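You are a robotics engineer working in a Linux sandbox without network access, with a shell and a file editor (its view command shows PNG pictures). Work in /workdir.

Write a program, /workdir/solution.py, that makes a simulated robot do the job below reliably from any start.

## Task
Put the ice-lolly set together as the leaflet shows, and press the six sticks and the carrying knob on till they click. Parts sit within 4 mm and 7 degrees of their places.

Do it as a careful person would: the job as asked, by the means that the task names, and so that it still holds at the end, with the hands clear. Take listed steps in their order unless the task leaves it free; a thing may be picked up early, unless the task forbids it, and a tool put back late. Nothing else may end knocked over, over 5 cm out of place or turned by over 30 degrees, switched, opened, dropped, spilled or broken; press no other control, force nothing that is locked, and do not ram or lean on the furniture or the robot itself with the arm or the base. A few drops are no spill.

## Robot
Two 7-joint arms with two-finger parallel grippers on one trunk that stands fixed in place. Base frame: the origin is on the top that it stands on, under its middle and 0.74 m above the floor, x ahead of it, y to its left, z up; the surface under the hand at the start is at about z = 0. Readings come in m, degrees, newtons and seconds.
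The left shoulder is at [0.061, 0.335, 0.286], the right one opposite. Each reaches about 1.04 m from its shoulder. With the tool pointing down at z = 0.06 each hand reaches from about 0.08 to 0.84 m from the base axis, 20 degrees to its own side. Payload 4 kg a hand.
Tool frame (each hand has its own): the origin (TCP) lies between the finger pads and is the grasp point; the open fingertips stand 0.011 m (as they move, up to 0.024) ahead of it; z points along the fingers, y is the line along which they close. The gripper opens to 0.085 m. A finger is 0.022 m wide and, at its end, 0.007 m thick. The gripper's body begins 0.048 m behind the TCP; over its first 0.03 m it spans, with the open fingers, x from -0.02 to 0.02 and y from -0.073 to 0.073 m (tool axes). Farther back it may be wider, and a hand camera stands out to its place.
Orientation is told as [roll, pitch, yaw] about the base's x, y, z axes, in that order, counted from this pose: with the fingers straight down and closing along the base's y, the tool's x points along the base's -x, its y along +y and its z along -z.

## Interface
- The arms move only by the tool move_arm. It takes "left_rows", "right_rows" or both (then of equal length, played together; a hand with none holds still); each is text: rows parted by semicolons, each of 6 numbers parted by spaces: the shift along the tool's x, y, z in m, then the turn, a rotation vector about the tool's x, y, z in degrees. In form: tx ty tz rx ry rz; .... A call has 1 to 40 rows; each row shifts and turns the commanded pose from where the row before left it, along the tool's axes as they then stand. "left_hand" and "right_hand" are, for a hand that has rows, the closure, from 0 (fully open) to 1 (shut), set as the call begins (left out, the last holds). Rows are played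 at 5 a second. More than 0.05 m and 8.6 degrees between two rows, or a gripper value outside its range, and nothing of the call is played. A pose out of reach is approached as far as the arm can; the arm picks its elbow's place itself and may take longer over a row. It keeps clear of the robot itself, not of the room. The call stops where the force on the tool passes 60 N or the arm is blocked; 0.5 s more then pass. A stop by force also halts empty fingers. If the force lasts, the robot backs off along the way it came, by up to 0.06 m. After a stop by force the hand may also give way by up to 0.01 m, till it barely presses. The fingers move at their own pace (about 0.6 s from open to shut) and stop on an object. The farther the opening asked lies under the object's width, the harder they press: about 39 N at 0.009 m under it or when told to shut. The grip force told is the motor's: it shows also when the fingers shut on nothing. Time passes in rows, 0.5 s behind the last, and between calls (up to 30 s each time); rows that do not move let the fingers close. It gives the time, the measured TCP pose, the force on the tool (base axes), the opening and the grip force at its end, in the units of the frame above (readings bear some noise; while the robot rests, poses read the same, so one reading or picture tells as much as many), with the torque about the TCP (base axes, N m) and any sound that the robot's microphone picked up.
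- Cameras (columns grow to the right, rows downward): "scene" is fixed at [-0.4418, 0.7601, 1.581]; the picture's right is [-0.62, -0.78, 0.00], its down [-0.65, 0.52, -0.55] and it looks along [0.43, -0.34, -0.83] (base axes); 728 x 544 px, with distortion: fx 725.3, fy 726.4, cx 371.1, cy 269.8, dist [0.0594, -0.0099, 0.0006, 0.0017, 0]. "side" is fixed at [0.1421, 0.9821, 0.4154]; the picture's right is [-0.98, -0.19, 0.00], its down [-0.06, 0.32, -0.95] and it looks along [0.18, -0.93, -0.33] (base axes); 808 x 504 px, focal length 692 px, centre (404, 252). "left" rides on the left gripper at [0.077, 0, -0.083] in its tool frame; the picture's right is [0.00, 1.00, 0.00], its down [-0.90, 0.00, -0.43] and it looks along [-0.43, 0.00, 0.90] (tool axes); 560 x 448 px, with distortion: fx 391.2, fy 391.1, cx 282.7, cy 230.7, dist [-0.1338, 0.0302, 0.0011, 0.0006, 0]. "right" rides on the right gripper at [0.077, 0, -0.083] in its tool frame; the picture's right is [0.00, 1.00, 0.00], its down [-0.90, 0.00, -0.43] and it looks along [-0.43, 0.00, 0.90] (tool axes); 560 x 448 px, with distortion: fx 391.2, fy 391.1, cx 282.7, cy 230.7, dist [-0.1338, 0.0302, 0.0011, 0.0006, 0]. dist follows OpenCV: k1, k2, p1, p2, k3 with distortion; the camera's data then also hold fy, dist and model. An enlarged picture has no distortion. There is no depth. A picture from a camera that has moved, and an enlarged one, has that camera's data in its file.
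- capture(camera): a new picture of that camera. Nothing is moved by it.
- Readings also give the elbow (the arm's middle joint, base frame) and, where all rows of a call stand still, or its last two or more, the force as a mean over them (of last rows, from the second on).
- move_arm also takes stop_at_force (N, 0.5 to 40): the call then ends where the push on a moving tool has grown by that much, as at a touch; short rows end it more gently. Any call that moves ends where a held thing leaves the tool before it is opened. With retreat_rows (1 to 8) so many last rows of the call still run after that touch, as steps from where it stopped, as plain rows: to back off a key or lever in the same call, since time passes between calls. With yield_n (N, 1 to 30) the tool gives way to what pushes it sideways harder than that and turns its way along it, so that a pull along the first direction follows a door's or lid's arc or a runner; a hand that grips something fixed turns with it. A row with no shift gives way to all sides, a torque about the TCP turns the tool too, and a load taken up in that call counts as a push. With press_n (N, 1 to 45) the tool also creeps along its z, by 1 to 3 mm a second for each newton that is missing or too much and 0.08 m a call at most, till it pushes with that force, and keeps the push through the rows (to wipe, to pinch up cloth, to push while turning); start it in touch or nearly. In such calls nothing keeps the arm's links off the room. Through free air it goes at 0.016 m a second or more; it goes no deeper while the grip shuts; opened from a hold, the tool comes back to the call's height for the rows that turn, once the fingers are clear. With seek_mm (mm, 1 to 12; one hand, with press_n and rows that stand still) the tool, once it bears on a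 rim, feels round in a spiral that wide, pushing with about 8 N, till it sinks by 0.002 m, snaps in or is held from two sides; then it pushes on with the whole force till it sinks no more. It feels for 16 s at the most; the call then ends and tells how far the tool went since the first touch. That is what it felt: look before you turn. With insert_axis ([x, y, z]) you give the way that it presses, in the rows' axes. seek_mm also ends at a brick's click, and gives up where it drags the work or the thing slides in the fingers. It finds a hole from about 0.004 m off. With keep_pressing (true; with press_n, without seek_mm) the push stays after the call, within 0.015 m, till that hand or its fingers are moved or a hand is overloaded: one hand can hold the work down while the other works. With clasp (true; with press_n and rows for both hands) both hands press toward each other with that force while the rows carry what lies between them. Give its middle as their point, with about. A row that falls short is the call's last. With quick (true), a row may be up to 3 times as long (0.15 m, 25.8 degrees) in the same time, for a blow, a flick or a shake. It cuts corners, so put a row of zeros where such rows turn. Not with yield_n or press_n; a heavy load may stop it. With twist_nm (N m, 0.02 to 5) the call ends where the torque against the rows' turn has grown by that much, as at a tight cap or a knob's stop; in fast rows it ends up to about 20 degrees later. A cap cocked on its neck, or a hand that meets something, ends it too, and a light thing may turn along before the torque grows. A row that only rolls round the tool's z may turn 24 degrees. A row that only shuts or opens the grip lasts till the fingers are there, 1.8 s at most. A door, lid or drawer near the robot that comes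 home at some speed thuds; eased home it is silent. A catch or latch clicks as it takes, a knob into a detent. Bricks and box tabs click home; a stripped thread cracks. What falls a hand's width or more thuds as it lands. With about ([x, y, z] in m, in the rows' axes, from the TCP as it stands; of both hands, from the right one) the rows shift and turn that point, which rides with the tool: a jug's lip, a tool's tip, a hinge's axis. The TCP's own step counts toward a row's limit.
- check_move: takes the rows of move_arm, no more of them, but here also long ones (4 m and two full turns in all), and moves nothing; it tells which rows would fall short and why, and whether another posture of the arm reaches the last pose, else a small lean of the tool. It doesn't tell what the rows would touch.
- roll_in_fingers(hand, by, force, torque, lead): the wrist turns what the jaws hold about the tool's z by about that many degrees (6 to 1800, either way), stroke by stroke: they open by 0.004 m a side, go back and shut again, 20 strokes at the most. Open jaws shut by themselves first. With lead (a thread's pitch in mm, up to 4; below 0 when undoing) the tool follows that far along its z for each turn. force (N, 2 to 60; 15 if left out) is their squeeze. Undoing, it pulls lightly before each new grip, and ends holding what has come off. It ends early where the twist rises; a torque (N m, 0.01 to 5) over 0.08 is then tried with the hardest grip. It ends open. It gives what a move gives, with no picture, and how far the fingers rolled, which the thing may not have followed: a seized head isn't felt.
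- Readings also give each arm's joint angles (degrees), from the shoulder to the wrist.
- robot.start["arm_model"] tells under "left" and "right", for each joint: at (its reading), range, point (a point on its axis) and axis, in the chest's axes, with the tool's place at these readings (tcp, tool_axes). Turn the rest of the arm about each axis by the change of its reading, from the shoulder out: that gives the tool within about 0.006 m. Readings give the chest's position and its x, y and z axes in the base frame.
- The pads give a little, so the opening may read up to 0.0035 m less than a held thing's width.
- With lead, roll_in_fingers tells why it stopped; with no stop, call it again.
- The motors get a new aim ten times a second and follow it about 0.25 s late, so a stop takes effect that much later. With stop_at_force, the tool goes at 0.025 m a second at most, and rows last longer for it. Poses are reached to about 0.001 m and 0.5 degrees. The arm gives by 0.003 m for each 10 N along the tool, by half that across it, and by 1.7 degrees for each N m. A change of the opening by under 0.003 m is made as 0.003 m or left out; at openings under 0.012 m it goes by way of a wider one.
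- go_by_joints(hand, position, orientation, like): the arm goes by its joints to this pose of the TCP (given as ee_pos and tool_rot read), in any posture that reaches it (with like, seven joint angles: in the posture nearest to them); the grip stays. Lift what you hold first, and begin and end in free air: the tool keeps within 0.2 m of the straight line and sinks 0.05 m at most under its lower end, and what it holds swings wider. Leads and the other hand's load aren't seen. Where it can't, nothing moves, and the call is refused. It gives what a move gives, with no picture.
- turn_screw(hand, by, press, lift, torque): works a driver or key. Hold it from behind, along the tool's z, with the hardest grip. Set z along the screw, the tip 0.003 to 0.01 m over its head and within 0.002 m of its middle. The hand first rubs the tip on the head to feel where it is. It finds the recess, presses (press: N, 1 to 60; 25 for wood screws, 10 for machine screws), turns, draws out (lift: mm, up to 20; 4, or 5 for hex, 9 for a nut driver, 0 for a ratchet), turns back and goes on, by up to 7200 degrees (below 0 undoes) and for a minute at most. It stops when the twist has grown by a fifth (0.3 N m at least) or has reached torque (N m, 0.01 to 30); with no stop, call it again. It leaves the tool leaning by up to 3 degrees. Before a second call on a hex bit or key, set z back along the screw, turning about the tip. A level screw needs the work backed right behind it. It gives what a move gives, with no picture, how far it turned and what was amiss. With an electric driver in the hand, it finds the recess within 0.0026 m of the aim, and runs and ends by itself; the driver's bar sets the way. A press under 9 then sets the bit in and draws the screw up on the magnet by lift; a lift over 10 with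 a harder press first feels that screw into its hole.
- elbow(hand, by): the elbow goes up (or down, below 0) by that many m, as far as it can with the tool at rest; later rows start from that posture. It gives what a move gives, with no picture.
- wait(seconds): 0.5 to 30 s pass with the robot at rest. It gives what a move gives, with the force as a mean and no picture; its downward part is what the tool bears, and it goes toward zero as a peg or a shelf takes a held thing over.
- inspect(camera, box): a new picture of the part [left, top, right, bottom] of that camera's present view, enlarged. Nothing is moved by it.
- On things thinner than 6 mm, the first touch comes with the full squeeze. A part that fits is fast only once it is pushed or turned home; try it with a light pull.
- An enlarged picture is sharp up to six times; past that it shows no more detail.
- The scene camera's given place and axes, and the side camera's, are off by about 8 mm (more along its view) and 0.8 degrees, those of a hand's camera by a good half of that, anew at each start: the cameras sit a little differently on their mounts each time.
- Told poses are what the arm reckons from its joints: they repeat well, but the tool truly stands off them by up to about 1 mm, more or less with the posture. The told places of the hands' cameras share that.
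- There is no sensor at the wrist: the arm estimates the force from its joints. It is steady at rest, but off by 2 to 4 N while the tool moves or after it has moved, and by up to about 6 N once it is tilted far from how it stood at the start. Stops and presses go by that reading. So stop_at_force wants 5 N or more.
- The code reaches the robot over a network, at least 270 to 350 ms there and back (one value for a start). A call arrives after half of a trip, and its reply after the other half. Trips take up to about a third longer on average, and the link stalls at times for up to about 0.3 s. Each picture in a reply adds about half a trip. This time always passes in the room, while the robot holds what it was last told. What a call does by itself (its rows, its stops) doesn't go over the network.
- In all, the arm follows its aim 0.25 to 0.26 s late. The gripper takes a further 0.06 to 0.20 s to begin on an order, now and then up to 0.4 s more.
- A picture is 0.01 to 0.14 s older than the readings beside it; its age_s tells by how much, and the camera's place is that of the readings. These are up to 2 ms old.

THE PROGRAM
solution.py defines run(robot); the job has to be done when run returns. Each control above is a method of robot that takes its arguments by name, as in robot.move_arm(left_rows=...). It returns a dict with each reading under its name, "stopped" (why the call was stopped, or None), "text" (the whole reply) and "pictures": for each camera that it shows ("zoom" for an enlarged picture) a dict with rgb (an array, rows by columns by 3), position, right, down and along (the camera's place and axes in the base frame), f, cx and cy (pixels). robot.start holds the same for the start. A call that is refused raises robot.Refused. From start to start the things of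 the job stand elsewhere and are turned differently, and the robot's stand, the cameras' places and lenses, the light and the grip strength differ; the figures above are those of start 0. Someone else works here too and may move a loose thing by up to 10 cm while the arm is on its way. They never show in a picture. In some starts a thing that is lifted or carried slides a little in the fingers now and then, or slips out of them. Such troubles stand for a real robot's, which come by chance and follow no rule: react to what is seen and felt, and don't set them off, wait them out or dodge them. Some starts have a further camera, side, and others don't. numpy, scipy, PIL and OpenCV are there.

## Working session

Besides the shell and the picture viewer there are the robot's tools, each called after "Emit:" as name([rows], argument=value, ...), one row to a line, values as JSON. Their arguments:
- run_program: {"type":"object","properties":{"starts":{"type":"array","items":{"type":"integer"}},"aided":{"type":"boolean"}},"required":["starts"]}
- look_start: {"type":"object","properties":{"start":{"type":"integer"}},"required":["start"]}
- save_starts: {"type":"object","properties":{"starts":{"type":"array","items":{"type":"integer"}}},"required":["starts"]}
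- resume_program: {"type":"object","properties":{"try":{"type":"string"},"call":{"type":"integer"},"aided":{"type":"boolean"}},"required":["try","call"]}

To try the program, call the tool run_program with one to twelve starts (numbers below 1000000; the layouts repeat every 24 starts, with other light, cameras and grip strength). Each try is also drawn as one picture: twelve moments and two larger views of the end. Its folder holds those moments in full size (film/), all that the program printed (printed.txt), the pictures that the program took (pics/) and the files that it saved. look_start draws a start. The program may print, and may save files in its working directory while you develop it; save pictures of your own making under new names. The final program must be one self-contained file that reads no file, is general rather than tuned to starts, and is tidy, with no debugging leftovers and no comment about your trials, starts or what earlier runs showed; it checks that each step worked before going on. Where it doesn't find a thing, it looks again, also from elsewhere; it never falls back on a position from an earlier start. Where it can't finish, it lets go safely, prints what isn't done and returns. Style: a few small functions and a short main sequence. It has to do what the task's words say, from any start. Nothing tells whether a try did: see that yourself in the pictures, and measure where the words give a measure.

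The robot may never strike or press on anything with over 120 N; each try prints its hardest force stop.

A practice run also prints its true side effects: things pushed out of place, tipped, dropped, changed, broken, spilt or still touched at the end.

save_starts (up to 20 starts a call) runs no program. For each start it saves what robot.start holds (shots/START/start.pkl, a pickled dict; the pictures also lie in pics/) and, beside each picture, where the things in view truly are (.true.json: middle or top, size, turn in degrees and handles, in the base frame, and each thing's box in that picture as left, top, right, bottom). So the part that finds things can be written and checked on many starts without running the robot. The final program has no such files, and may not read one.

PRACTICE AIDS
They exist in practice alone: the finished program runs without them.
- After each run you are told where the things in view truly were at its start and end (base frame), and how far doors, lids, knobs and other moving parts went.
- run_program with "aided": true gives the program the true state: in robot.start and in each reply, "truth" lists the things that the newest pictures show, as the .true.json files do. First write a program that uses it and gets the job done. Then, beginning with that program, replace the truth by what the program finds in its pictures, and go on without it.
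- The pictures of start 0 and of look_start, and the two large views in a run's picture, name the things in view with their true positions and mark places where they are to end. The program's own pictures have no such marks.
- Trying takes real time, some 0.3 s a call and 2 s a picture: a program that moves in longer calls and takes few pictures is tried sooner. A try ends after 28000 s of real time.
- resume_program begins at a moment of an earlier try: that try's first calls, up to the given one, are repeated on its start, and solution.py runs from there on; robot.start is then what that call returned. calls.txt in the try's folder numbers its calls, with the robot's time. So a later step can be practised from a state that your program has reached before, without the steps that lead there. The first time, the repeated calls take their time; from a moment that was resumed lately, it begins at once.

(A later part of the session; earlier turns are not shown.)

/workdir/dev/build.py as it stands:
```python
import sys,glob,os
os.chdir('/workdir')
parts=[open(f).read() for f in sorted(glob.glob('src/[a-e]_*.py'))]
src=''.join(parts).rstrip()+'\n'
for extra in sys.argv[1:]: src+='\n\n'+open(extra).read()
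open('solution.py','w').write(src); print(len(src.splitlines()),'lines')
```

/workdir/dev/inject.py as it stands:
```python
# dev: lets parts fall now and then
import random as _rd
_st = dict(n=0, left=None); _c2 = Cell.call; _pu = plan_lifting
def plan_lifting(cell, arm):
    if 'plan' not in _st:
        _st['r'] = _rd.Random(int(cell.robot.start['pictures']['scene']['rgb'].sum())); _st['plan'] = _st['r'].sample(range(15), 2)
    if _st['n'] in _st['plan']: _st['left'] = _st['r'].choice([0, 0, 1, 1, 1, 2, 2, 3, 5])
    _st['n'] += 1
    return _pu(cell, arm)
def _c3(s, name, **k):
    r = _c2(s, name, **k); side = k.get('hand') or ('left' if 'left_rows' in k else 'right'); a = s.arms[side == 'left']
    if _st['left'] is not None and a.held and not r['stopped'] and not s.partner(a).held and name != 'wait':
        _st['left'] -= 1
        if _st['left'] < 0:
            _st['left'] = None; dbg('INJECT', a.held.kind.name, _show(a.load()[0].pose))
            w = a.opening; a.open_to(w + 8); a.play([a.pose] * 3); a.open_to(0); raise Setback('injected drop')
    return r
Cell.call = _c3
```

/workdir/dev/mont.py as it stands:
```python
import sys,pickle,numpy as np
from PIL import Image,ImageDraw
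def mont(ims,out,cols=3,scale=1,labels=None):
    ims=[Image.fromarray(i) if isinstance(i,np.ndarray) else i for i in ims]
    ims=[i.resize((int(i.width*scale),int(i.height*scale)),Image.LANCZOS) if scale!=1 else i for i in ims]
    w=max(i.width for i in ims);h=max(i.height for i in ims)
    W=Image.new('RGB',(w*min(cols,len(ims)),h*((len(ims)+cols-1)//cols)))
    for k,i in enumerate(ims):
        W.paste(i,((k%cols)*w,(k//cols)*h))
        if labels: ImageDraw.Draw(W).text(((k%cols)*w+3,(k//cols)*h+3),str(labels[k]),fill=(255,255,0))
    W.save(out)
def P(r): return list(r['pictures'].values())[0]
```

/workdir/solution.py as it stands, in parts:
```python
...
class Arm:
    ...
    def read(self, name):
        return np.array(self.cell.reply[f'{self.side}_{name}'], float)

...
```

```bash
cd /workdir; cat src/e_job.py
```

```text
# ---------------------------------------------------------------- choosing how to hold a part

# Height on the part's axis, how far the fingertips pass it, width, yaws of the closing line, pitches from the axis.
# A part held end on can be set in; one held side on can be passed to the other hand; other grips only move it.
END_ON, SIDE_ON, FROM_ABOVE, FROM_BELOW = ([sign * pitch for pitch in pitches for sign in (1, -1)[:1 + (0 < pitch < 180)]]
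    for pitches in ((0, 10, 20, 30), (76, 89, 102, 115, 128), range(0, 101, 20), range(80, 181, 20)))
THIN_WAY, WIDE_WAY, ALL_ROUND = (0, 180), (90, 270), range(0, 360, 30)
MOULD_GRIPS = [(81, 5, 26.9, THIN_WAY, END_ON), (81, 5, 49, WIDE_WAY, END_ON)] + [
    (height, 9, width + height * taper, yaws, SIDE_ON)
    for height in (36, 50, 20) for width, taper, yaws in ((33.8, 0.13, WIDE_WAY), (17.8, 0.1, THIN_WAY))] + [
    (78, 7, 26.9, THIN_WAY, FROM_ABOVE), (78, 7, 49, WIDE_WAY, FROM_ABOVE),
    (15, 9, 19.8, THIN_WAY, FROM_BELOW), (15, 9, 36, WIDE_WAY, FROM_BELOW)]
STICK_GRIPS = [(20, 12, 9.4, THIN_WAY, END_ON), (2, 9, 48.5, WIDE_WAY, SIDE_ON)] + [
    (height, 7, 9, WIDE_WAY, SIDE_ON) for height in (-22, -33, -44)] + [
    (22, 7, 9.4, THIN_WAY, FROM_ABOVE), (2, 9, 48.5, WIDE_WAY, FROM_ABOVE), (2, 9, 48.5, WIDE_WAY, FROM_BELOW),
    (-38, 7, 9, WIDE_WAY, FROM_BELOW), (-38, 7, 2.4, THIN_WAY, FROM_BELOW)]
GRIPS = {RACK: [(16, 7.5, 20, [s + t for s in WIDE_WAY for t in (0, 15, -15, 30, -30)], END_ON)],
         YELLOW_MOULD: MOULD_GRIPS, PINK_MOULD: MOULD_GRIPS, GREEN_STICK: STICK_GRIPS, WHITE_STICK: STICK_GRIPS,
         KNOB: [(52, 8, 28, ALL_ROUND, END_ON), (8, 7, 17.8, ALL_ROUND, SIDE_ON),
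                (52, 6, 28, ALL_ROUND, FROM_ABOVE), (8, 7, 17.8, ALL_ROUND, FROM_BELOW)]}
STANDOFF = 85
DETOUR = 40  # the cost of having to put a part down in the open and take it anew


class Grasp:
    """A pose of the tool in a part's frame."""

    def __init__(self, pose, width, depth, cost, pitches=None):
        self.pose, self.width, self.depth, self.cost = pose, width, depth, cost
        self.end_on, self.moving_only = pitches is END_ON, pitches not in (END_ON, SIDE_ON)


def grasps(kind):
    for rank, (height, depth, width, yaws, pitches) in enumerate(GRIPS[kind]):
        for yaw, pitch in product(yaws, pitches):
            reach = depth - (11 * abs(np.sin(np.radians(pitch))) if pitches is END_ON else 0) - fingertip(width)
            pose = frame(z=height, yaw=yaw) @ TOOL_DOWN @ frame(pitch=pitch) @ frame(z=reach)
            yield Grasp(pose, width, depth, 3 * rank + (12 if height < 0 else 0), pitches)
    if kind in STICKS:  # by one end of the lid, which gets a stick out from beside a wall
        for face, end, lean, turn in product(THIN_WAY, (1, -1), (0, 15, 30), THIN_WAY):
            pose = frame(yaw=face) @ frame(24 * end, 0, -0.6, roll=90, yaw=-lean * end)
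            yield Grasp(pose @ frame(z=-fingertip(8.8), yaw=turn), 8.8, 6, 5)


def backed(pose, distance):
    return pose @ frame(z=-distance)


def upright(part):
    return part.pose[2, 2] > 0.75


def strain(arm, *poses):
    """How awkward the poses are for the arm; infinite if it cannot take them."""
    if not arm.reaches(*poses):
        return np.inf
    joints = np.array([arm.joints_for(pose) for pose in poses])
    near_limit = np.clip(15 - np.minimum(joints - JOINT_LOW, JOINT_HIGH - joints)[:, 3:], 0, None)
    return near_limit.max() / 3 + (abs(joints[:, [0, 1, 4, 6]]).max(0) / [25, 35, 45, 60]) ** 2 @ np.ones(4)


def crowding(arm, poses, opening, obstacles, least):
    """How tight it is for the arm at those poses; infinite if it has less than the least room."""
    space = 14
    for pose in poses:
        space = clearance(arm.bodies(pose, opening), obstacles, space)
        if space < least:
            return np.inf
    return (14 - space) ** 2 / 5 + 8 * max(0, 4 - space)


def cheapest(options, extra):
    """The option of least cost, where each comes with a cost so far and the rest is dear to work out."""
    best = np.inf, None
    for cost, *option in sorted(options, key=lambda each: each[0]):
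        if cost >= best[0]:
            break
        best = min(best, (cost + extra(*option), option), key=lambda each: each[0])
    return best


def surroundings(cell, arm, without=None):
    """What the arm has to keep clear of while the other one is at home."""
    other = cell.partner(arm)
    return cell.room + cell.things(without) + other.bodies(other.home)


def plan_setting(cell, arm, seat, tool, width):
    """The cost and the pose for setting a part in its seat, given the tool's pose in the part's frame."""
    goals = [cell.stand.pose @ seat.pose @ frame(yaw=yaw) for yaw in (ALL_ROUND if seat.kind is KNOB else THIN_WAY)]
    options = [(strain(arm, goal @ tool, goal @ frame(z=HOVER[seat.kind]) @ tool), goal) for goal in goals]
    obstacles = surroundings(cell, arm)
    cost, goal = cheapest(options, lambda goal: crowding(arm, [goal @ tool], width + 4, obstacles, 0) / 3)
    return cost, goal and goal[0]


def gripping_pose(cell, part, grasp):
    """The tool's pose for the grasp, drawn back so that the fingers stay off whatever the part lies on."""
    pose = part.pose @ grasp.pose
    fingers = [Body(finger_shape(round(grasp.width)), pose)]
    space = clearance(fingers, cell.things(part), min(2, lowest(fingers) - lowest([part]).clip(0, 2)))
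    return backed(pose, (2 - space) / max(0.1, -pose[2, 2]))


def plan_picking(cell, parts, seat=None):
    """The cost of the best way to take one of the parts, for a seat or just to move it, and that way."""
    options = []
    for part, arm in product(parts, cell.arms):
        for grasp in grasps(part.kind):
            if (part.pose @ grasp.pose)[2, 2] < -0.7:
                pose = gripping_pose(cell, part, grasp)
                drawn = norm(step_between(part.pose @ grasp.pose, pose)[:3])
                cost = grasp.cost + 120 * (1 + pose[2, 2]) + (2 * drawn if drawn < grasp.depth - 2 else np.inf)
                cost += strain(arm, pose, backed(pose, STANDOFF)) + cell.misgiving(pose)
                cost += DETOUR if seat and grasp.moving_only else 0
                options += [(cost + tight, part, arm, grasp, grasp.width + gap, pose) for gap, tight in ((14, 0), (8, 10))]

    def extra(part, arm, grasp, opening, pose):
        cost = crowding(arm, [backed(pose, way) for way in (0, 30, STANDOFF)], opening, surroundings(cell, arm, part), 1)
        if cost < np.inf and seat and grasp.end_on:
            cost += min(DETOUR, plan_setting(cell, arm, seat, grasp.pose, grasp.width)[0])
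        return cost

    return cheapest(options, extra)


def plan_lifting(cell, arm):
    """Poses that lift the held part: along its axis out of a hole, or with a step aside from under something."""
    def way(aside, full_at=12):
        return [frame(*aside * min(1, height / full_at), height) @ arm.pose for height in (6, 12, 30, 50, 75)]

    def space(aside):
        return min(clearance(arm.bodies(pose)[:2] + arm.load(pose), cell.things(), 4) for pose in way(aside)[1:])

    axis = arm.load()[0].pose[:3, 2]
    if 0.5 < abs(axis[2]) < 0.99 and clearance(arm.load(), cell.things(), 0) < -3:
        return way(50 * axis[:2] / axis[2], 50)
    steps = [] if upright(arm.load()[0]) else [frame(yaw=yaw)[:2, 0] * far for far in (10, 25) for yaw in ALL_ROUND]
    return way(max([np.zeros(2)] + steps, key=lambda aside: space(aside) - norm(aside) / 10))


def plan_handover(cell, giver, seat):
    """The giver's pose and the taker's grasp for passing a part from hand to hand."""
    taker, options = cell.partner(giver), []
    takes = [grasp for grasp in grasps(seat.kind) if grasp.end_on and grasp.pose[2, 2] < -0.99
             and clearance(giver.bodies()[:2], taker.bodies(giver.load()[0].pose @ grasp.pose, grasp.width + 14)[:2], 3) == 3]
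    takes = [(grasp, plan_setting(cell, taker, seat, grasp.pose, grasp.width)[0]) for grasp in takes]
    for x, inward, lean, yaw in product((250, 320), (0, 20), (40, 55), ALL_ROUND):
        part = frame(x, -10, 225) @ frame(pitch=inward) @ frame(roll=lean * giver.outward) @ frame(yaw=yaw)
        offer = part @ inv(giver.held.pose)
        cost = (x - 250) / 20 + strain(giver, offer, backed(offer, 60))
        options += [(cost + later + grasp.cost + strain(taker, part @ grasp.pose, backed(part @ grasp.pose, STANDOFF)),
                     offer, part @ grasp.pose, grasp) for grasp, later in takes if cost < np.inf]

    def extra(offer, take, grasp):
        around = cell.room + cell.things()
        return (crowding(giver, [offer], giver.opening + 14, around, 10)
                + crowding(taker, [take, backed(take, STANDOFF)], grasp.width + 14, around + giver.bodies(offer), 3))

    cost, choice = cheapest(options, extra)
    if cost == np.inf:
        raise BadHold(f'the {seat.kind.name} cannot be passed to the other hand as it is held')
    return choice[0], choice[2]


def laying_pose(arm):
    """The tool's pose, no more than slightly tilted, that has the held part on the table as near a rest as can be."""
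    kind = arm.held.kind
    rests = [(order / 10, rest @ frame(yaw=yaw) @ inv(arm.held.pose)) for order, rest in enumerate(kind.rests)
             for yaw in (range(0, 360, 15) if kind is KNOB else THIN_WAY)]
    tool = min(rests, key=lambda each: each[0] + each[1][2, 2])[1]
    excess = max(0, np.degrees(np.arccos(-tool[2, 2].clip(-1, 1))) - 40)
    tool = motion([0, 0, 0, *excess * unit(np.cross(tool[:3, 2], (0, 0, -1)))]) @ tool
    return frame(*-arm.load(tool)[0].centre[:2], -lowest(arm.load(tool) + arm.bodies(tool)[:1])) @ tool


def plan_putting_down(cell, arm):
    """The tool's pose for laying the held part on an open piece of the table, or else where it came from."""
    tool = laying_pose(arm)
    obstacles = surroundings(cell, arm)
    spots = np.array(list(product(range(170, 580, 40), range(-430, 580, 40), [15])))
    space = np.min([body.distance(spots) for body in obstacles], 0) - arm.held.shape.radius
    poses = [(frame(*spot[:2], yaw=yaw) @ tool, max(0, 70 - free)) for spot, free in zip(spots, space)
             for yaw in range(0, 360, 45) if free > -arm.held.shape.radius / 3]
    options = [(cramped + strain(arm, pose, frame(z=60) @ pose) + norm(pose[:3, 3] - arm.pose[:3, 3]) / 40
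                + cell.misgiving(pose), pose)
               for pose, cramped in poses]
    cost, choice = cheapest(options, lambda pose: crowding(arm, [pose], arm.opening + 14, obstacles, 3)
                            if clearance(arm.load(pose), obstacles, 5) == 5 else np.inf)
    pose = choice[0] if choice else cell.source @ inv(arm.held.pose)
    if not arm.reaches(pose):
        raise Setback(f'there is no room to put the {arm.held.kind.name} down')
    return pose


# ---------------------------------------------------------------- the steps of the job

HOVER = {RACK: 30, YELLOW_MOULD: 85, PINK_MOULD: 85, GREEN_STICK: 66, WHITE_STICK: 66, KNOB: 28}
CLICKING = STICKS + (KNOB,)


def seats():
    """The parts in the leaflet's order, with their poses on the stand, whose y points away from the robot."""
    rows = (YELLOW_MOULD, 40, 20), (PINK_MOULD, -40, 20), (GREEN_STICK, 40, 106), (WHITE_STICK, -40, 106)
    places = [(kind, frame(x, y, z)) for kind, y, z in rows for x in (0, -66, 66)]
    return [Body(kind.shape, pose, kind) for kind, pose in [(RACK, frame(z=84))] + places + [(KNOB, frame(z=110))]]


def close_in(arm, part, pose, width, opening):
    """Bring the open fingers round the part and shut them; if that fails, draw back."""
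    start = arm.pose
    arm.slide(backed(pose, 35), opening)
    if arm.feel(pose) or not arm.grip(part, width):
        arm.open_to(opening)
        arm.slide(start)
        raise Setback(f'the {arm.side} hand did not get hold of the {part.kind.name}')


def candidates(cell, kind):
    """The loose parts of the kind, or only those that are in the way on the rack."""
    if cell.missing(kind):
        cell.survey()
    parts = [part for part in cell.loose if part.kind is kind]
    if not parts:
        raise Setback(f'no {kind.name} was found')
    return [part for part in parts if cell.built and clearance([part], cell.assembly()[1:], 3) < 3] or parts


def look_closely(cell, arm, part):
    """Bring a loose part's pose up to date before the fingers go for it; gives it as it is now."""
    views = [arm.capture()]
    cell.loose.remove(part)
    seen = refit(part, views, cell.things(), CLOSE_UP)
    if not seen or support(seen, views, cell.things()) < SURE:
        near = [(place - 70, place + 70) for place in part.centre[:2]]
        fits = ([seen] if seen else []) + resting_fits(part.kind, views, cell.things(), 1, part.kind.rests, near)
        seen = max(fits, key=lambda each: merit(each, views, cell.things()) + 0.06 * (each is seen), default=None)
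    if not seen or support(seen, views, cell.things()) < LIKELY:
        raise Setback(f'the {part.kind.name} is not where it was')
    cell.loose.append(seen)
    return seen


def pick_up(cell, parts, seat=None):
    """Take one of the parts, for a seat or just to move it; gives the arm that holds it."""
    for arm in cell.arms:
        if arm.held:
            put_down(cell, arm)
    cost, choice = plan_picking(cell, parts, seat)
    if cost == np.inf:
        cell.loose = [part for part in cell.loose if part not in parts]
        raise Setback(f'no {parts[0].kind.name} can be taken hold of')
    part, arm, grasp, opening, pose = choice
    cell.partner(arm).go_home()
    cell.tried.append(pose)
    arm.travel(backed(pose, STANDOFF), opening + 25)
    part = look_closely(cell, arm, part)
    planned, pose = pose, gripping_pose(cell, part, grasp)
    if not alike(pose, planned, 15, 15) or not arm.reaches(pose) or crowding(
            arm, [pose], opening, surroundings(cell, arm, part), -1) == np.inf:
        raise Setback(f'the {part.kind.name} lies otherwise than it seemed')
    close_in(arm, part, pose, grasp.width, opening)
    cell.loose.remove(part)
    cell.source = part.pose
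    arm.follow(plan_lifting(cell, arm))
    if seat and grasp.moving_only:
        raise BadHold(f'the {part.kind.name} has to be laid down in the open first')
    return arm


def put_down(cell, arm):
    """Lay the held part on an open piece of the table."""
    pose = plan_putting_down(cell, arm)
    cell.partner(arm).go_home()
    cell.tried.append(pose)
    arm.travel(frame(z=35) @ pose)
    arm.feel(frame(z=-1) @ pose)
    cell.loose += arm.load(pose)
    arm.withdraw(14)


def make_room(cell):
    """Move lying parts into the open that would be hard to get at once the set stands."""
    later = copy(cell)
    later.loose = []
    for part in [part for part in cell.loose if not upright(part)]:
        later.built = [seat for seat in seats() if part.kind in STICKS or seat.kind not in CLICKING]
        if plan_picking(later, [part], seats()[0])[0] > plan_picking(cell, [part])[0] + DETOUR:
            put_down(cell, pick_up(cell, [part]))


def check_hold(cell, arm, views):
    """Measure how the part sits in the fingers."""
    seen = refit(arm.load()[0], views, cell.things(), IN_HAND, arm.pose @ frame(z=12))
    if not seen:
        raise Setback(f'the {arm.held.kind.name} cannot be made out in the {arm.side} hand')
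    arm.held = seen.at(inv(arm.pose) @ seen.pose)


def hand_over(cell, giver, seat):
    """Pass a part that is held from the side to the other hand, which takes it by its top; gives that arm."""
    taker = cell.partner(giver)
    offer, grasp = plan_handover(cell, giver, seat)
    giver.travel(offer)
    taker.travel(backed(giver.load()[0].pose @ grasp.pose, STANDOFF), grasp.width + 40)
    views = [taker.capture(), giver.capture()]
    check_hold(cell, giver, views)
    part = fit(giver.load()[0], views[:1], [], OFFERED, (2, 1.2, 0.8))
    close_in(taker, part, part.pose @ grasp.pose, grasp.width, grasp.width + 14)
    giver.withdraw(18)
    giver.go_home()
    return taker


def check_stand(cell, arm):
    """Look with the free hand whether the stand is still in its place, since the rack hides it from the other."""
    view = cell.look(arm, cell.stand.pose[:3, 3] + (0, 70 * arm.outward, 20), 340, 180 + 70 * arm.outward, 5)
    seen = refit(cell.stand, [view], cell.things(cell.stand) + cell.partner(arm).load(), ASSEMBLY_SLACK)
    arm.go_home()
    if not seen or not alike(seen.pose, cell.stand.pose, 4, 2):
        raise Moved('the stand is not where it was')


def target(cell, seat, view):
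    """Where the part has to go; a stick goes by its own mould, which has some play in the rack."""
    if cell.built and not cell.locate_assembly([view]):
        raise Moved('the rack is not where it was')
    goal = cell.stand.pose @ seat.pose
    for mould in cell.assembly() if seat.kind in STICKS else ():
        if norm(apply(mould.pose, (0, 0, 86)) - goal[:3, 3]) < 5:
            others = [body for body in cell.things() if not np.allclose(body.pose, mould.pose)] + view.arm.load()
            goal = fit(mould, [view], others, IN_SLOT, (2, 1.5, 1, 0.8)).pose @ frame(z=86)
    return goal


def line_up(cell, arm, seat):
    """Bring the held part right over its seat; gives the pose that it has to go down to."""
    cost, goal = plan_setting(cell, arm, seat, inv(arm.held.pose), arm.opening)
    if cost == np.inf:
        raise BadHold(f'the {seat.kind.name} cannot be set in as it is held')
    turn, hover = inv(cell.stand.pose @ seat.pose) @ goal, frame(z=HOVER[seat.kind])
    cell.partner(arm).go_home()
    arm.travel(goal @ hover @ inv(arm.held.pose))
    if seat.kind is RACK:
        check_stand(cell, cell.partner(arm))
    for _ in range(3):
        view = arm.capture()
        check_hold(cell, arm, [view])
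        goal = target(cell, seat, view) @ turn
        settled = alike(goal @ hover, arm.load()[0].pose, 2.5, 2.5)
        arm.slide(goal @ hover @ inv(arm.held.pose), stride=10)
        if settled:
            break
    return goal


def lower(arm, goal, short):
    """Lower the held part to the goal, nudging it where it catches; tells whether it got near enough."""
    for tries, nudge in enumerate(((0, 0), (0, 0), (0, 1.8), (0, -1.8), (1.8, 0), (-1.8, 0))):
        if tries > 1:
            arm.slide(goal @ frame(*nudge, height + 3) @ inv(arm.held.pose))
        arm.feel(goal @ frame(*nudge, 0.5) @ inv(arm.held.pose))
        height = step_between(goal, arm.load()[0].pose)[2]
        if height < short:
            return True
    return False


def click_home(cell, arm, clicks):
    """Press the held part down till it has clicked since that count; tells whether it did."""
    for force in 32, 44:
        if cell.clicks == clicks:
            arm.press(force)
    return cell.clicks > clicks


def set_in(cell, arm, seat):
    """Lower the held part into its seat, press it till it clicks if it has to, and let go."""
    goal = line_up(cell, arm, seat)
    above, clicks, clicking = arm.pose, cell.clicks, seat.kind in CLICKING
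    if not lower(arm, goal, 8 if clicking else 3) or clicking and not click_home(cell, arm, clicks):
        arm.slide(above)
        raise Setback(f'the {seat.kind.name} did not go home in its seat')
    arm.let_go(7)
    cell.built.append(seat)
    arm.slide(frame(z=35) @ arm.pose)
    arm.slide(backed(frame(z=20) @ arm.pose, 30), arm.opening + 35)


def confirm(cell, seat):
    """Make sure that the part last set in is seen in its seat; if it is not, it counts as loose again."""
    arm, views = min(cell.arms, key=lambda arm: norm(arm.pose[:3, 3] - cell.stand.centre)), []
    for yaw in None, 150, 210:
        views.append(cell.look(arm, cell.assembly()[-1].centre, 260, yaw, 15) if yaw else arm.capture())
        located = seat.kind is RACK or cell.locate_assembly(views)
        *others, expected = cell.fixtures + cell.loose + cell.assembly()
        seen = refit(expected, views, others, CLOSE_UP)
        if located and seen and alike(seen.pose, expected.pose, 3.5, 5):
            return
    if not located:
        raise Moved('the rack is not where it was')
    cell.built.remove(seat)
    cell.loose += [seen] if seen else []
    raise Setback(f'the {seat.kind.name} does not sit in its place')


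def fill(cell, seat):
    """Bring one part into its seat."""
    if seat not in cell.built:
        holders = [arm for arm in cell.arms if arm.held and arm.held.kind is seat.kind]
        arm = holders[0] if holders else pick_up(cell, candidates(cell, seat.kind), seat)
        set_in(cell, arm if arm.held.pose[2, 2] < -0.7 else hand_over(cell, arm, seat), seat)
    confirm(cell, seat)
    cell.tried, cell.lost_at = [], []


def recover(cell, keep):
    """After a setback: note what the hands still hold, and send free ones home; a part may be kept in the hand."""
    cell.call('wait', seconds=0.5)
    for arm in cell.arms:
        if arm.held and arm.opening < 1:
            below = arm.load()[0].centre
            cell.lost_at, arm.held = [np.r_[below[:2], min(below[2], 50)]], None
    if all(arm.held for arm in cell.arms):
        max(cell.arms, key=lambda arm: arm.held.pose[2, 2]).withdraw(18)
    for arm in sorted(cell.arms, key=lambda arm: arm.held is not None):
        if not arm.held:
            arm.go_home()
        elif not keep:
            put_down(cell, arm)


def persist(cell, step, *arguments, tries=14):
    """Do a step, trying again after setbacks; tells whether it was done."""
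    setback = None
    for attempt in range(tries):
        try:
            if setback:
                recover(cell, keep=attempt % 3 and not isinstance(setback, BadHold))
            if isinstance(setback, Moved):
                cell.search_assembly()
            step(cell, *arguments)
            return True
        except Setback as latest:
            print(setback := latest)
    return False


def leave_off(cell):
    """Have the hands empty and clear; a part that cannot be taken to an open place is set down where it is."""
    if not persist(cell, recover, False, tries=3):
        for arm in cell.arms:
            if arm.held:
                arm.feel(frame(z=-lowest(arm.load())) @ arm.pose)
                arm.withdraw(14)


def get_ready(cell):
    for arm in cell.arms[::-1]:
        arm.slide(frame(*(arm.home - arm.pose)[:3, 3]) @ arm.pose)
        arm.swing(arm.home)
    cell.explore()


def run(robot):
    cell, todo = Cell(robot), seats()
    if persist(cell, get_ready, tries=3):
        persist(cell, make_room, tries=3)
        while todo and persist(cell, fill, todo[0]):
            todo.pop(0)
    persist(cell, leave_off, tries=1)
    print('Not done: ' + ', '.join(seat.kind.name for seat in todo) if todo else 'The set is put together.')
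```

```bash
cd /workdir; python3 dev/build.py dev/debug.py dev/inject.py; python3 -c "import ast;ast.parse(open('solution.py').read())"; python3 -m pyflakes solution.py 2>/dev/null | head; du -sh runs; df -h /workdir | tail -1; ls runs | tail -30
```

```text
1603 lines
3.7G	runs
/dev/vda        252G  5.3G   76G   7% /
011_start15
011_start16
011_start17
011_start18
011_start19
011_start20
011_start21
011_start22
011_start23
012_start20
013_start0
013_start1
013_start2
013_start3
013_start4
013_start5
013_start6
013_start7
014_start24
014_start25
014_start26
014_start27
014_start28
014_start29
014_start30
014_start31
014_start32
014_start33
014_start34
014_start35
```

Emit:
run_program(starts=[36,37,38,39,40,41])

```text
start 36: the program ran to its end; ended at 1521 s after 714 calls; force stops 0; side effects: none; picture: runs/015_start36/film.png
truly, at the start (base frame, m): lolly stand middle [0.285, 0.07, 0.049], turned -90.0 degrees; lolly rack middle [0.194, 0.348, 0.037], turned -88.0 degrees; pink lolly mould middle [0.324, 0.415, 0.051], turned -90.0 degrees; pink lolly mould middle [0.385, 0.518, 0.043], turned -37.0 degrees; pink lolly mould middle [0.551, 0.35, 0.043], turned 44.0 degrees; yellow lolly mould middle [0.464, 0.348, 0.043], turned 119.0 degrees; yellow lolly mould middle [0.285, 0.532, 0.043], turned -91.0 degrees; yellow lolly mould middle [0.406, 0.17, 0.043], turned -152.0 degrees; white lolly stick middle [0.325, -0.2, 0.055], turned -90.0 degrees; white lolly stick middle [0.121, -0.188, 0.015], turned 8.0 degrees; white lolly stick middle [0.498, -0.299, 0.015], turned -96.0 degrees; green lolly stick middle [0.117, 0.166, 0.015], turned -120.0 degrees; green lolly stick middle [0.476, -0.185, 0.015], turned -161.0 degrees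; green lolly stick middle [0.389, -0.034, 0.012], turned -82.0 degrees; carrying knob middle [0.261, -0.125, 0.061], turned -90.0 degrees; leaflet middle [0.55, 0.07, 0.133], turned -90.0 degrees
truly, at the end (base frame, m): lolly stand middle [0.286, 0.071, 0.049], turned -90.0 degrees; lolly rack middle [0.287, 0.071, 0.104], turned -90.0 degrees; pink lolly mould middle [0.247, 0.072, 0.064], turned -90.0 degrees; pink lolly mould middle [0.246, 0.138, 0.064], turned -90.0 degrees; pink lolly mould middle [0.246, 0.006, 0.064], turned -89.0 degrees; yellow lolly mould middle [0.327, 0.072, 0.064], turned 90.0 degrees; yellow lolly mould middle [0.327, 0.006, 0.064], turned 90.0 degrees; yellow lolly mould middle [0.327, 0.138, 0.064], turned 90.0 degrees; white lolly stick middle [0.246, 0.138, 0.1], turned -91.0 degrees; white lolly stick middle [0.246, 0.004, 0.1], turned 90.0 degrees; white lolly stick middle [0.247, 0.071, 0.1], turned 90.0 degrees; green lolly stick middle [0.327, 0.138, 0.101], turned 90.0 degrees; green lolly stick middle [0.327, 0.005, 0.101], turned 90.0 degrees; green lolly stick middle [0.327, 0.073, 0.101], turned 89.0 degrees; carrying knob middle [0.287, 0.071, 0.142], turned -60.0 degrees; mould block middle [0.355, 0.34, 0.018], turned -90.0 degrees
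395 injected drop
809 injected drop
1362 the white stick has to be laid down in the open first
1521 The set is put together.
real 2738

start 37: the program ran to its end; ended at 1315 s after 624 calls; force stops 0; side effects: none; picture: runs/015_start37/film.png
truly, at the start (base frame, m): lolly stand middle [0.285, 0.07, 0.049], turned -90.0 degrees; lolly rack middle [0.208, 0.33, 0.037], turned -89.0 degrees; pink lolly mould middle [0.392, 0.495, 0.043], turned -124.0 degrees; pink lolly mould middle [0.448, 0.349, 0.043], turned -86.0 degrees; pink lolly mould middle [0.386, 0.34, 0.051], turned -90.0 degrees; yellow lolly mould middle [0.406, 0.132, 0.043], turned 54.0 degrees; yellow lolly mould middle [0.522, 0.454, 0.043], turned 15.0 degrees; yellow lolly mould middle [0.168, 0.145, 0.043], turned 169.0 degrees; white lolly stick middle [0.325, -0.2, 0.055], turned -90.0 degrees; white lolly stick middle [0.163, -0.033, 0.015], turned 83.0 degrees; white lolly stick middle [0.397, -0.06, 0.015], turned -116.0 degrees; green lolly stick middle [0.168, 0.07, 0.015], turned -123.0 degrees; green lolly stick middle [0.188, -0.23, 0.015], turned 35.0 degrees; green lolly stick middle [0.362, -0.39, 0.015], turned 175.0 degrees; carrying knob middle [0.261, -0.125, 0.061], turned -90.0 degrees; mould block middle [0.355, 0.34, 0.018], turned -90.0 degrees
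truly, at the end (base frame, m): lolly stand middle [0.287, 0.07, 0.049], turned -90.0 degrees; lolly rack middle [0.287, 0.069, 0.104], turned -89.0 degrees; pink lolly mould middle [0.246, 0.135, 0.064], turned 90.0 degrees; pink lolly mould middle [0.248, 0.003, 0.064], turned -90.0 degrees; pink lolly mould middle [0.246, 0.069, 0.064], turned -90.0 degrees; yellow lolly mould middle [0.327, 0.07, 0.064], turned 92.0 degrees; yellow lolly mould middle [0.327, 0.136, 0.064], turned -90.0 degrees; yellow lolly mould middle [0.327, 0.004, 0.064], turned 90.0 degrees; white lolly stick middle [0.246, 0.137, 0.1], turned -89.0 degrees; white lolly stick middle [0.248, 0.004, 0.1], turned 90.0 degrees; white lolly stick middle [0.246, 0.069, 0.1], turned 91.0 degrees; green lolly stick middle [0.327, 0.003, 0.101], turned 92.0 degrees; green lolly stick middle [0.327, 0.071, 0.101], turned 92.0 degrees; green lolly stick middle [0.327, 0.136, 0.101], turned 91.0 degrees; carrying knob middle [0.287, 0.069, 0.142], turned -91.0 degrees; mould block middle [0.355, 0.34, 0.018], turned -90.0 degrees
162 the white stick lies otherwise than it seemed
436 injected drop
1027 injected drop
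1179 the white stick has to be laid down in the open first
1314 The set is put together.
real 2383

start 38: the program ran to its end; ended at 1483 s after 690 calls; force stops 0; side effects: none; picture: runs/015_start38/film.png
truly, at the start (base frame, m): lolly stand middle [0.285, 0.07, 0.049], turned -90.0 degrees; lolly rack middle [0.19, 0.375, 0.037], turned -90.0 degrees; pink lolly mould middle [0.276, 0.527, 0.043], turned 5.0 degrees; pink lolly mould middle [0.115, 0.104, 0.043], turned 105.0 degrees; pink lolly mould middle [0.395, 0.131, 0.043], turned 91.0 degrees; yellow lolly mould middle [0.31, 0.324, 0.051], turned -85.0 degrees; yellow lolly mould middle [0.489, 0.365, 0.043], turned 117.0 degrees; yellow lolly mould middle [0.432, 0.513, 0.043], turned -117.0 degrees; white lolly stick middle [0.325, -0.2, 0.055], turned -90.0 degrees; white lolly stick middle [0.143, -0.039, 0.015], turned -76.0 degrees; white lolly stick middle [0.504, -0.209, 0.015], turned -178.0 degrees; green lolly stick middle [0.242, -0.356, 0.015], turned 1.0 degrees; green lolly stick middle [0.272, -0.197, 0.015], turned -158.0 degrees; green lolly stick middle [0.408, -0.052, 0.015], turned 104.0 degrees; carrying knob middle [0.261, -0.125, 0.061], turned -90.0 degrees; leaflet middle [0.55, 0.07, 0.133], turned -90.0 degrees
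truly, at the end (base frame, m): lolly stand middle [0.286, 0.071, 0.049], turned -90.0 degrees; lolly rack middle [0.286, 0.071, 0.104], turned -90.0 degrees; pink lolly mould middle [0.246, 0.137, 0.064], turned -90.0 degrees; pink lolly mould middle [0.245, 0.005, 0.064], turned 89.0 degrees; pink lolly mould middle [0.246, 0.072, 0.064], turned 89.0 degrees; yellow lolly mould middle [0.326, 0.005, 0.064], turned -91.0 degrees; yellow lolly mould middle [0.327, 0.072, 0.064], turned 89.0 degrees; yellow lolly mould middle [0.327, 0.138, 0.064], turned 90.0 degrees; white lolly stick middle [0.246, 0.139, 0.1], turned -90.0 degrees; white lolly stick middle [0.245, 0.005, 0.1], turned 90.0 degrees; white lolly stick middle [0.246, 0.071, 0.1], turned 90.0 degrees; green lolly stick middle [0.327, 0.138, 0.101], turned 90.0 degrees; green lolly stick middle [0.326, 0.006, 0.101], turned 90.0 degrees; green lolly stick middle [0.327, 0.072, 0.101], turned 89.0 degrees; carrying knob middle [0.286, 0.071, 0.142], turned -61.0 degrees; mould block middle [0.341, 0.327, 0.018], turned -85.0 degrees
455 injected drop
859 the green stick has to be laid down in the open first
955 the white stick lies otherwise than it seemed
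983 injected drop
1310 the white stick has to be laid down in the open first
1339 the white stick lies otherwise than it seemed
1482 The set is put together.
real 2574

start 39: the program ran to its end; ended at 1365 s after 644 calls; force stops 0; side effects: none; picture: runs/015_start39/film.png
truly, at the start (base frame, m): lolly stand middle [0.323, 0.034, 0.049], turned -90.0 degrees; lolly rack middle [0.215, 0.312, 0.037], turned -78.0 degrees; pink lolly mould middle [0.567, 0.366, 0.043], turned 146.0 degrees; pink lolly mould middle [0.291, 0.492, 0.043], turned 160.0 degrees; pink lolly mould middle [0.436, 0.29, 0.051], turned -90.0 degrees; yellow lolly mould middle [0.185, 0.036, 0.043], turned -64.0 degrees; yellow lolly mould middle [0.419, 0.473, 0.043], turned -132.0 degrees; yellow lolly mould middle [0.446, -0.078, 0.043], turned -46.0 degrees; white lolly stick middle [0.375, -0.25, 0.055], turned -90.0 degrees; white lolly stick middle [0.173, -0.068, 0.015], turned 118.0 degrees; white lolly stick middle [0.398, -0.435, 0.015], turned -65.0 degrees; green lolly stick middle [0.452, 0.065, 0.015], turned -2.0 degrees; green lolly stick middle [0.245, -0.28, 0.015], turned 8.0 degrees; green lolly stick middle [0.529, -0.284, 0.015], turned -29.0 degrees; carrying knob middle [0.311, -0.175, 0.061], turned -90.0 degrees; leaflet middle [0.602, 0.023, 0.133], turned -91.0 degrees
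truly, at the end (base frame, m): lolly stand middle [0.325, 0.035, 0.049], turned -90.0 degrees; lolly rack middle [0.325, 0.036, 0.104], turned -90.0 degrees; pink lolly mould middle [0.286, 0.102, 0.064], turned 90.0 degrees; pink lolly mould middle [0.284, -0.029, 0.064], turned 89.0 degrees; pink lolly mould middle [0.286, 0.036, 0.064], turned -90.0 degrees; yellow lolly mould middle [0.366, 0.1, 0.064], turned -91.0 degrees; yellow lolly mould middle [0.365, 0.035, 0.064], turned -90.0 degrees; yellow lolly mould middle [0.365, -0.031, 0.064], turned 89.0 degrees; white lolly stick middle [0.286, 0.101, 0.101], turned -91.0 degrees; white lolly stick middle [0.286, 0.037, 0.1], turned 90.0 degrees; white lolly stick middle [0.284, -0.03, 0.1], turned -91.0 degrees; green lolly stick middle [0.365, -0.031, 0.101], turned 89.0 degrees; green lolly stick middle [0.365, 0.036, 0.101], turned 91.0 degrees; green lolly stick middle [0.366, 0.101, 0.101], turned 89.0 degrees; carrying knob middle [0.325, 0.036, 0.142], turned -90.0 degrees; stick block middle [0.378, -0.25, 0.031], turned -90.0 degrees
265 injected drop
1010 injected drop
1228 the white stick has to be laid down in the open first
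1364 The set is put together.
real 2491

start 40: the program ran to its end; ended at 1816 s after 852 calls; force stops 0; side effects: none; picture: runs/015_start40/film.png
truly, at the start (base frame, m): lolly stand middle [0.285, 0.07, 0.049], turned -90.0 degrees; lolly rack middle [0.199, 0.347, 0.037], turned -94.0 degrees; pink lolly mould middle [0.322, 0.407, 0.051], turned -89.0 degrees; pink lolly mould middle [0.531, 0.429, 0.043], turned -74.0 degrees; pink lolly mould middle [0.572, 0.334, 0.043], turned 178.0 degrees; yellow lolly mould middle [0.323, 0.332, 0.051], turned -89.0 degrees; yellow lolly mould middle [0.384, 0.408, 0.051], turned -89.0 degrees; yellow lolly mould middle [0.328, 0.498, 0.043], turned 123.0 degrees; white lolly stick middle [0.325, -0.2, 0.055], turned -90.0 degrees; white lolly stick middle [0.232, -0.401, 0.015], turned 147.0 degrees; white lolly stick middle [0.239, -0.319, 0.015], turned 43.0 degrees; green lolly stick middle [0.12, -0.067, 0.015], turned -118.0 degrees; green lolly stick middle [0.529, -0.251, 0.015], turned -29.0 degrees; green lolly stick middle [0.189, -0.196, 0.015], turned -8.0 degrees; carrying knob middle [0.261, -0.125, 0.061], turned -90.0 degrees; mould block middle [0.354, 0.333, 0.018], turned -89.0 degrees
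truly, at the end (base frame, m): lolly stand middle [0.286, 0.077, 0.049], turned -91.0 degrees; lolly rack middle [0.286, 0.078, 0.104], turned -91.0 degrees; pink lolly mould middle [0.248, 0.144, 0.064], turned -92.0 degrees; pink lolly mould middle [0.247, 0.078, 0.064], turned -90.0 degrees; pink lolly mould middle [0.246, 0.012, 0.064], turned 90.0 degrees; yellow lolly mould middle [0.325, 0.012, 0.064], turned -91.0 degrees; yellow lolly mould middle [0.327, 0.078, 0.064], turned -90.0 degrees; yellow lolly mould middle [0.328, 0.144, 0.064], turned 90.0 degrees; white lolly stick middle [0.247, 0.079, 0.101], turned -90.0 degrees; white lolly stick middle [0.248, 0.145, 0.1], turned 89.0 degrees; white lolly stick middle [0.246, 0.012, 0.1], turned -91.0 degrees; green lolly stick middle [0.325, 0.011, 0.101], turned 90.0 degrees; green lolly stick middle [0.327, 0.079, 0.101], turned 90.0 degrees; green lolly stick middle [0.328, 0.144, 0.101], turned 89.0 degrees; carrying knob middle [0.286, 0.078, 0.142], turned -62.0 degrees; mould block middle [0.354, 0.333, 0.018], turned -89.0 degrees
383 injected drop
578 injected drop
1071 the white stick did not go home in its seat
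1093 the white stick did not go home in its seat
1208 the white stick did not go home in its seat
1228 the white stick did not go home in its seat
1251 the white stick did not go home in its seat
1274 the white stick is not where it was
1434 the left arm has no clear way
1479 the white stick has to be laid down in the open first
1503 the white stick has to be laid down in the open first
1668 the white stick has to be laid down in the open first
1701 the white stick lies otherwise than it seemed
1816 The set is put together.
real 3165

start 41: the program ran to its end; ended at 1261 s after 601 calls; force stops 0; side effects: none; picture: runs/015_start41/film.png
truly, at the start (base frame, m): lolly stand middle [0.316, 0.031, 0.049], turned -88.0 degrees; lolly rack middle [0.218, 0.326, 0.037], turned -90.0 degrees; pink lolly mould middle [0.418, 0.472, 0.043], turned -66.0 degrees; pink lolly mould middle [0.174, 0.079, 0.043], turned 82.0 degrees; pink lolly mould middle [0.577, 0.319, 0.043], turned 97.0 degrees; yellow lolly mould middle [0.374, 0.29, 0.051], turned -90.0 degrees; yellow lolly mould middle [0.515, 0.288, 0.043], turned -135.0 degrees; yellow lolly mould middle [0.333, 0.454, 0.043], turned 145.0 degrees; white lolly stick middle [0.375, -0.25, 0.055], turned -90.0 degrees; white lolly stick middle [0.462, 0.13, 0.015], turned 120.0 degrees; white lolly stick middle [0.171, -0.148, 0.015], turned -81.0 degrees; green lolly stick middle [0.534, -0.255, 0.015], turned -140.0 degrees; green lolly stick middle [0.168, -0.238, 0.015], turned -128.0 degrees; green lolly stick middle [0.141, -0.042, 0.015], turned -28.0 degrees; carrying knob middle [0.311, -0.175, 0.061], turned -90.0 degrees; mould block middle [0.405, 0.29, 0.018], turned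 -90.0 degrees
truly, at the end (base frame, m): lolly stand middle [0.312, 0.031, 0.049], turned -87.0 degrees; lolly rack middle [0.312, 0.031, 0.104], turned -87.0 degrees; pink lolly mould middle [0.272, 0.029, 0.064], turned -86.0 degrees; pink lolly mould middle [0.276, -0.037, 0.064], turned 93.0 degrees; pink lolly mould middle [0.27, 0.095, 0.064], turned -88.0 degrees; yellow lolly mould middle [0.351, 0.033, 0.064], turned -88.0 degrees; yellow lolly mould middle [0.348, 0.098, 0.064], turned 93.0 degrees; yellow lolly mould middle [0.355, -0.033, 0.064], turned 93.0 degrees; white lolly stick middle [0.272, 0.03, 0.1], turned -88.0 degrees; white lolly stick middle [0.27, 0.096, 0.1], turned 92.0 degrees; white lolly stick middle [0.276, -0.036, 0.1], turned 93.0 degrees; green lolly stick middle [0.352, 0.032, 0.101], turned 92.0 degrees; green lolly stick middle [0.348, 0.099, 0.101], turned 92.0 degrees; green lolly stick middle [0.355, -0.034, 0.101], turned 93.0 degrees; carrying knob middle [0.312, 0.031, 0.142], turned -89.0 degrees; stick block middle [0.378, -0.25, 0.031], turned -90.0 degrees
691 injected drop
1027 injected drop
1261 The set is put together.
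real 2340
```

```bash
cd /workdir; cp -r src src_bak4; grep -c leant runs/015_start*/log.txt; dev/L 015 40 990 1290 230
```

```text
runs/015_start36/log.txt:0
runs/015_start37/log.txt:0
runs/015_start38/log.txt:0
runs/015_start39/log.txt:0
runs/015_start40/log.txt:0
runs/015_start41/log.txt:0awk: fatal: cannot open file `/workdir/runs/013_start40/log.txt' for reading: No such file or directory
```

```bash
cd /workdir; cat dev/L; cat dev/mo.py; sed -i 's/\$1_start/$(printf %03d $((10#$1)))_start/' dev/L; cat dev/L
```

```text
#!/bin/bash
# L run start t0 t1 [width]
awk -v a=$3 -v b=$4 '$2>=a && $2<=b' /workdir/runs/$(printf %03d $1)_start$2/log.txt | grep -v "   off" | sed 's/ head pan.*//; s/ q \[.*\] ey[-0-9]*//' | cut -c1-${5:-170}
import sys,glob,cv2
sys.path.insert(0,'/workdir/dev')
from mont import mont
# mo.py run:start:n ...
ims=[];lab=[]
for a in sys.argv[1:]:
    r,s,n=a.split(':')
    for f in sorted(glob.glob('/workdir/runs/%03d_start%s/o%03d_*.jpg'%(int(r),s,int(n))))[:2]:
        ims.append(cv2.imread(f)[...,::-1].copy()); lab.append(s+' '+f.split('/')[-1][:-4])
mont(ims,'/workdir/v/a.png',3 if len(ims)>4 else 2,labels=lab)
#!/bin/bash
# L run start t0 t1 [width]
awk -v a=$3 -v b=$4 '$2>=a && $2<=b' /workdir/runs/$(printf %03d $1)_start$2/log.txt | grep -v "   off" | sed 's/ head pan.*//; s/ q \[.*\] ey[-0-9]*//' | cut -c1-${5:-170}
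```

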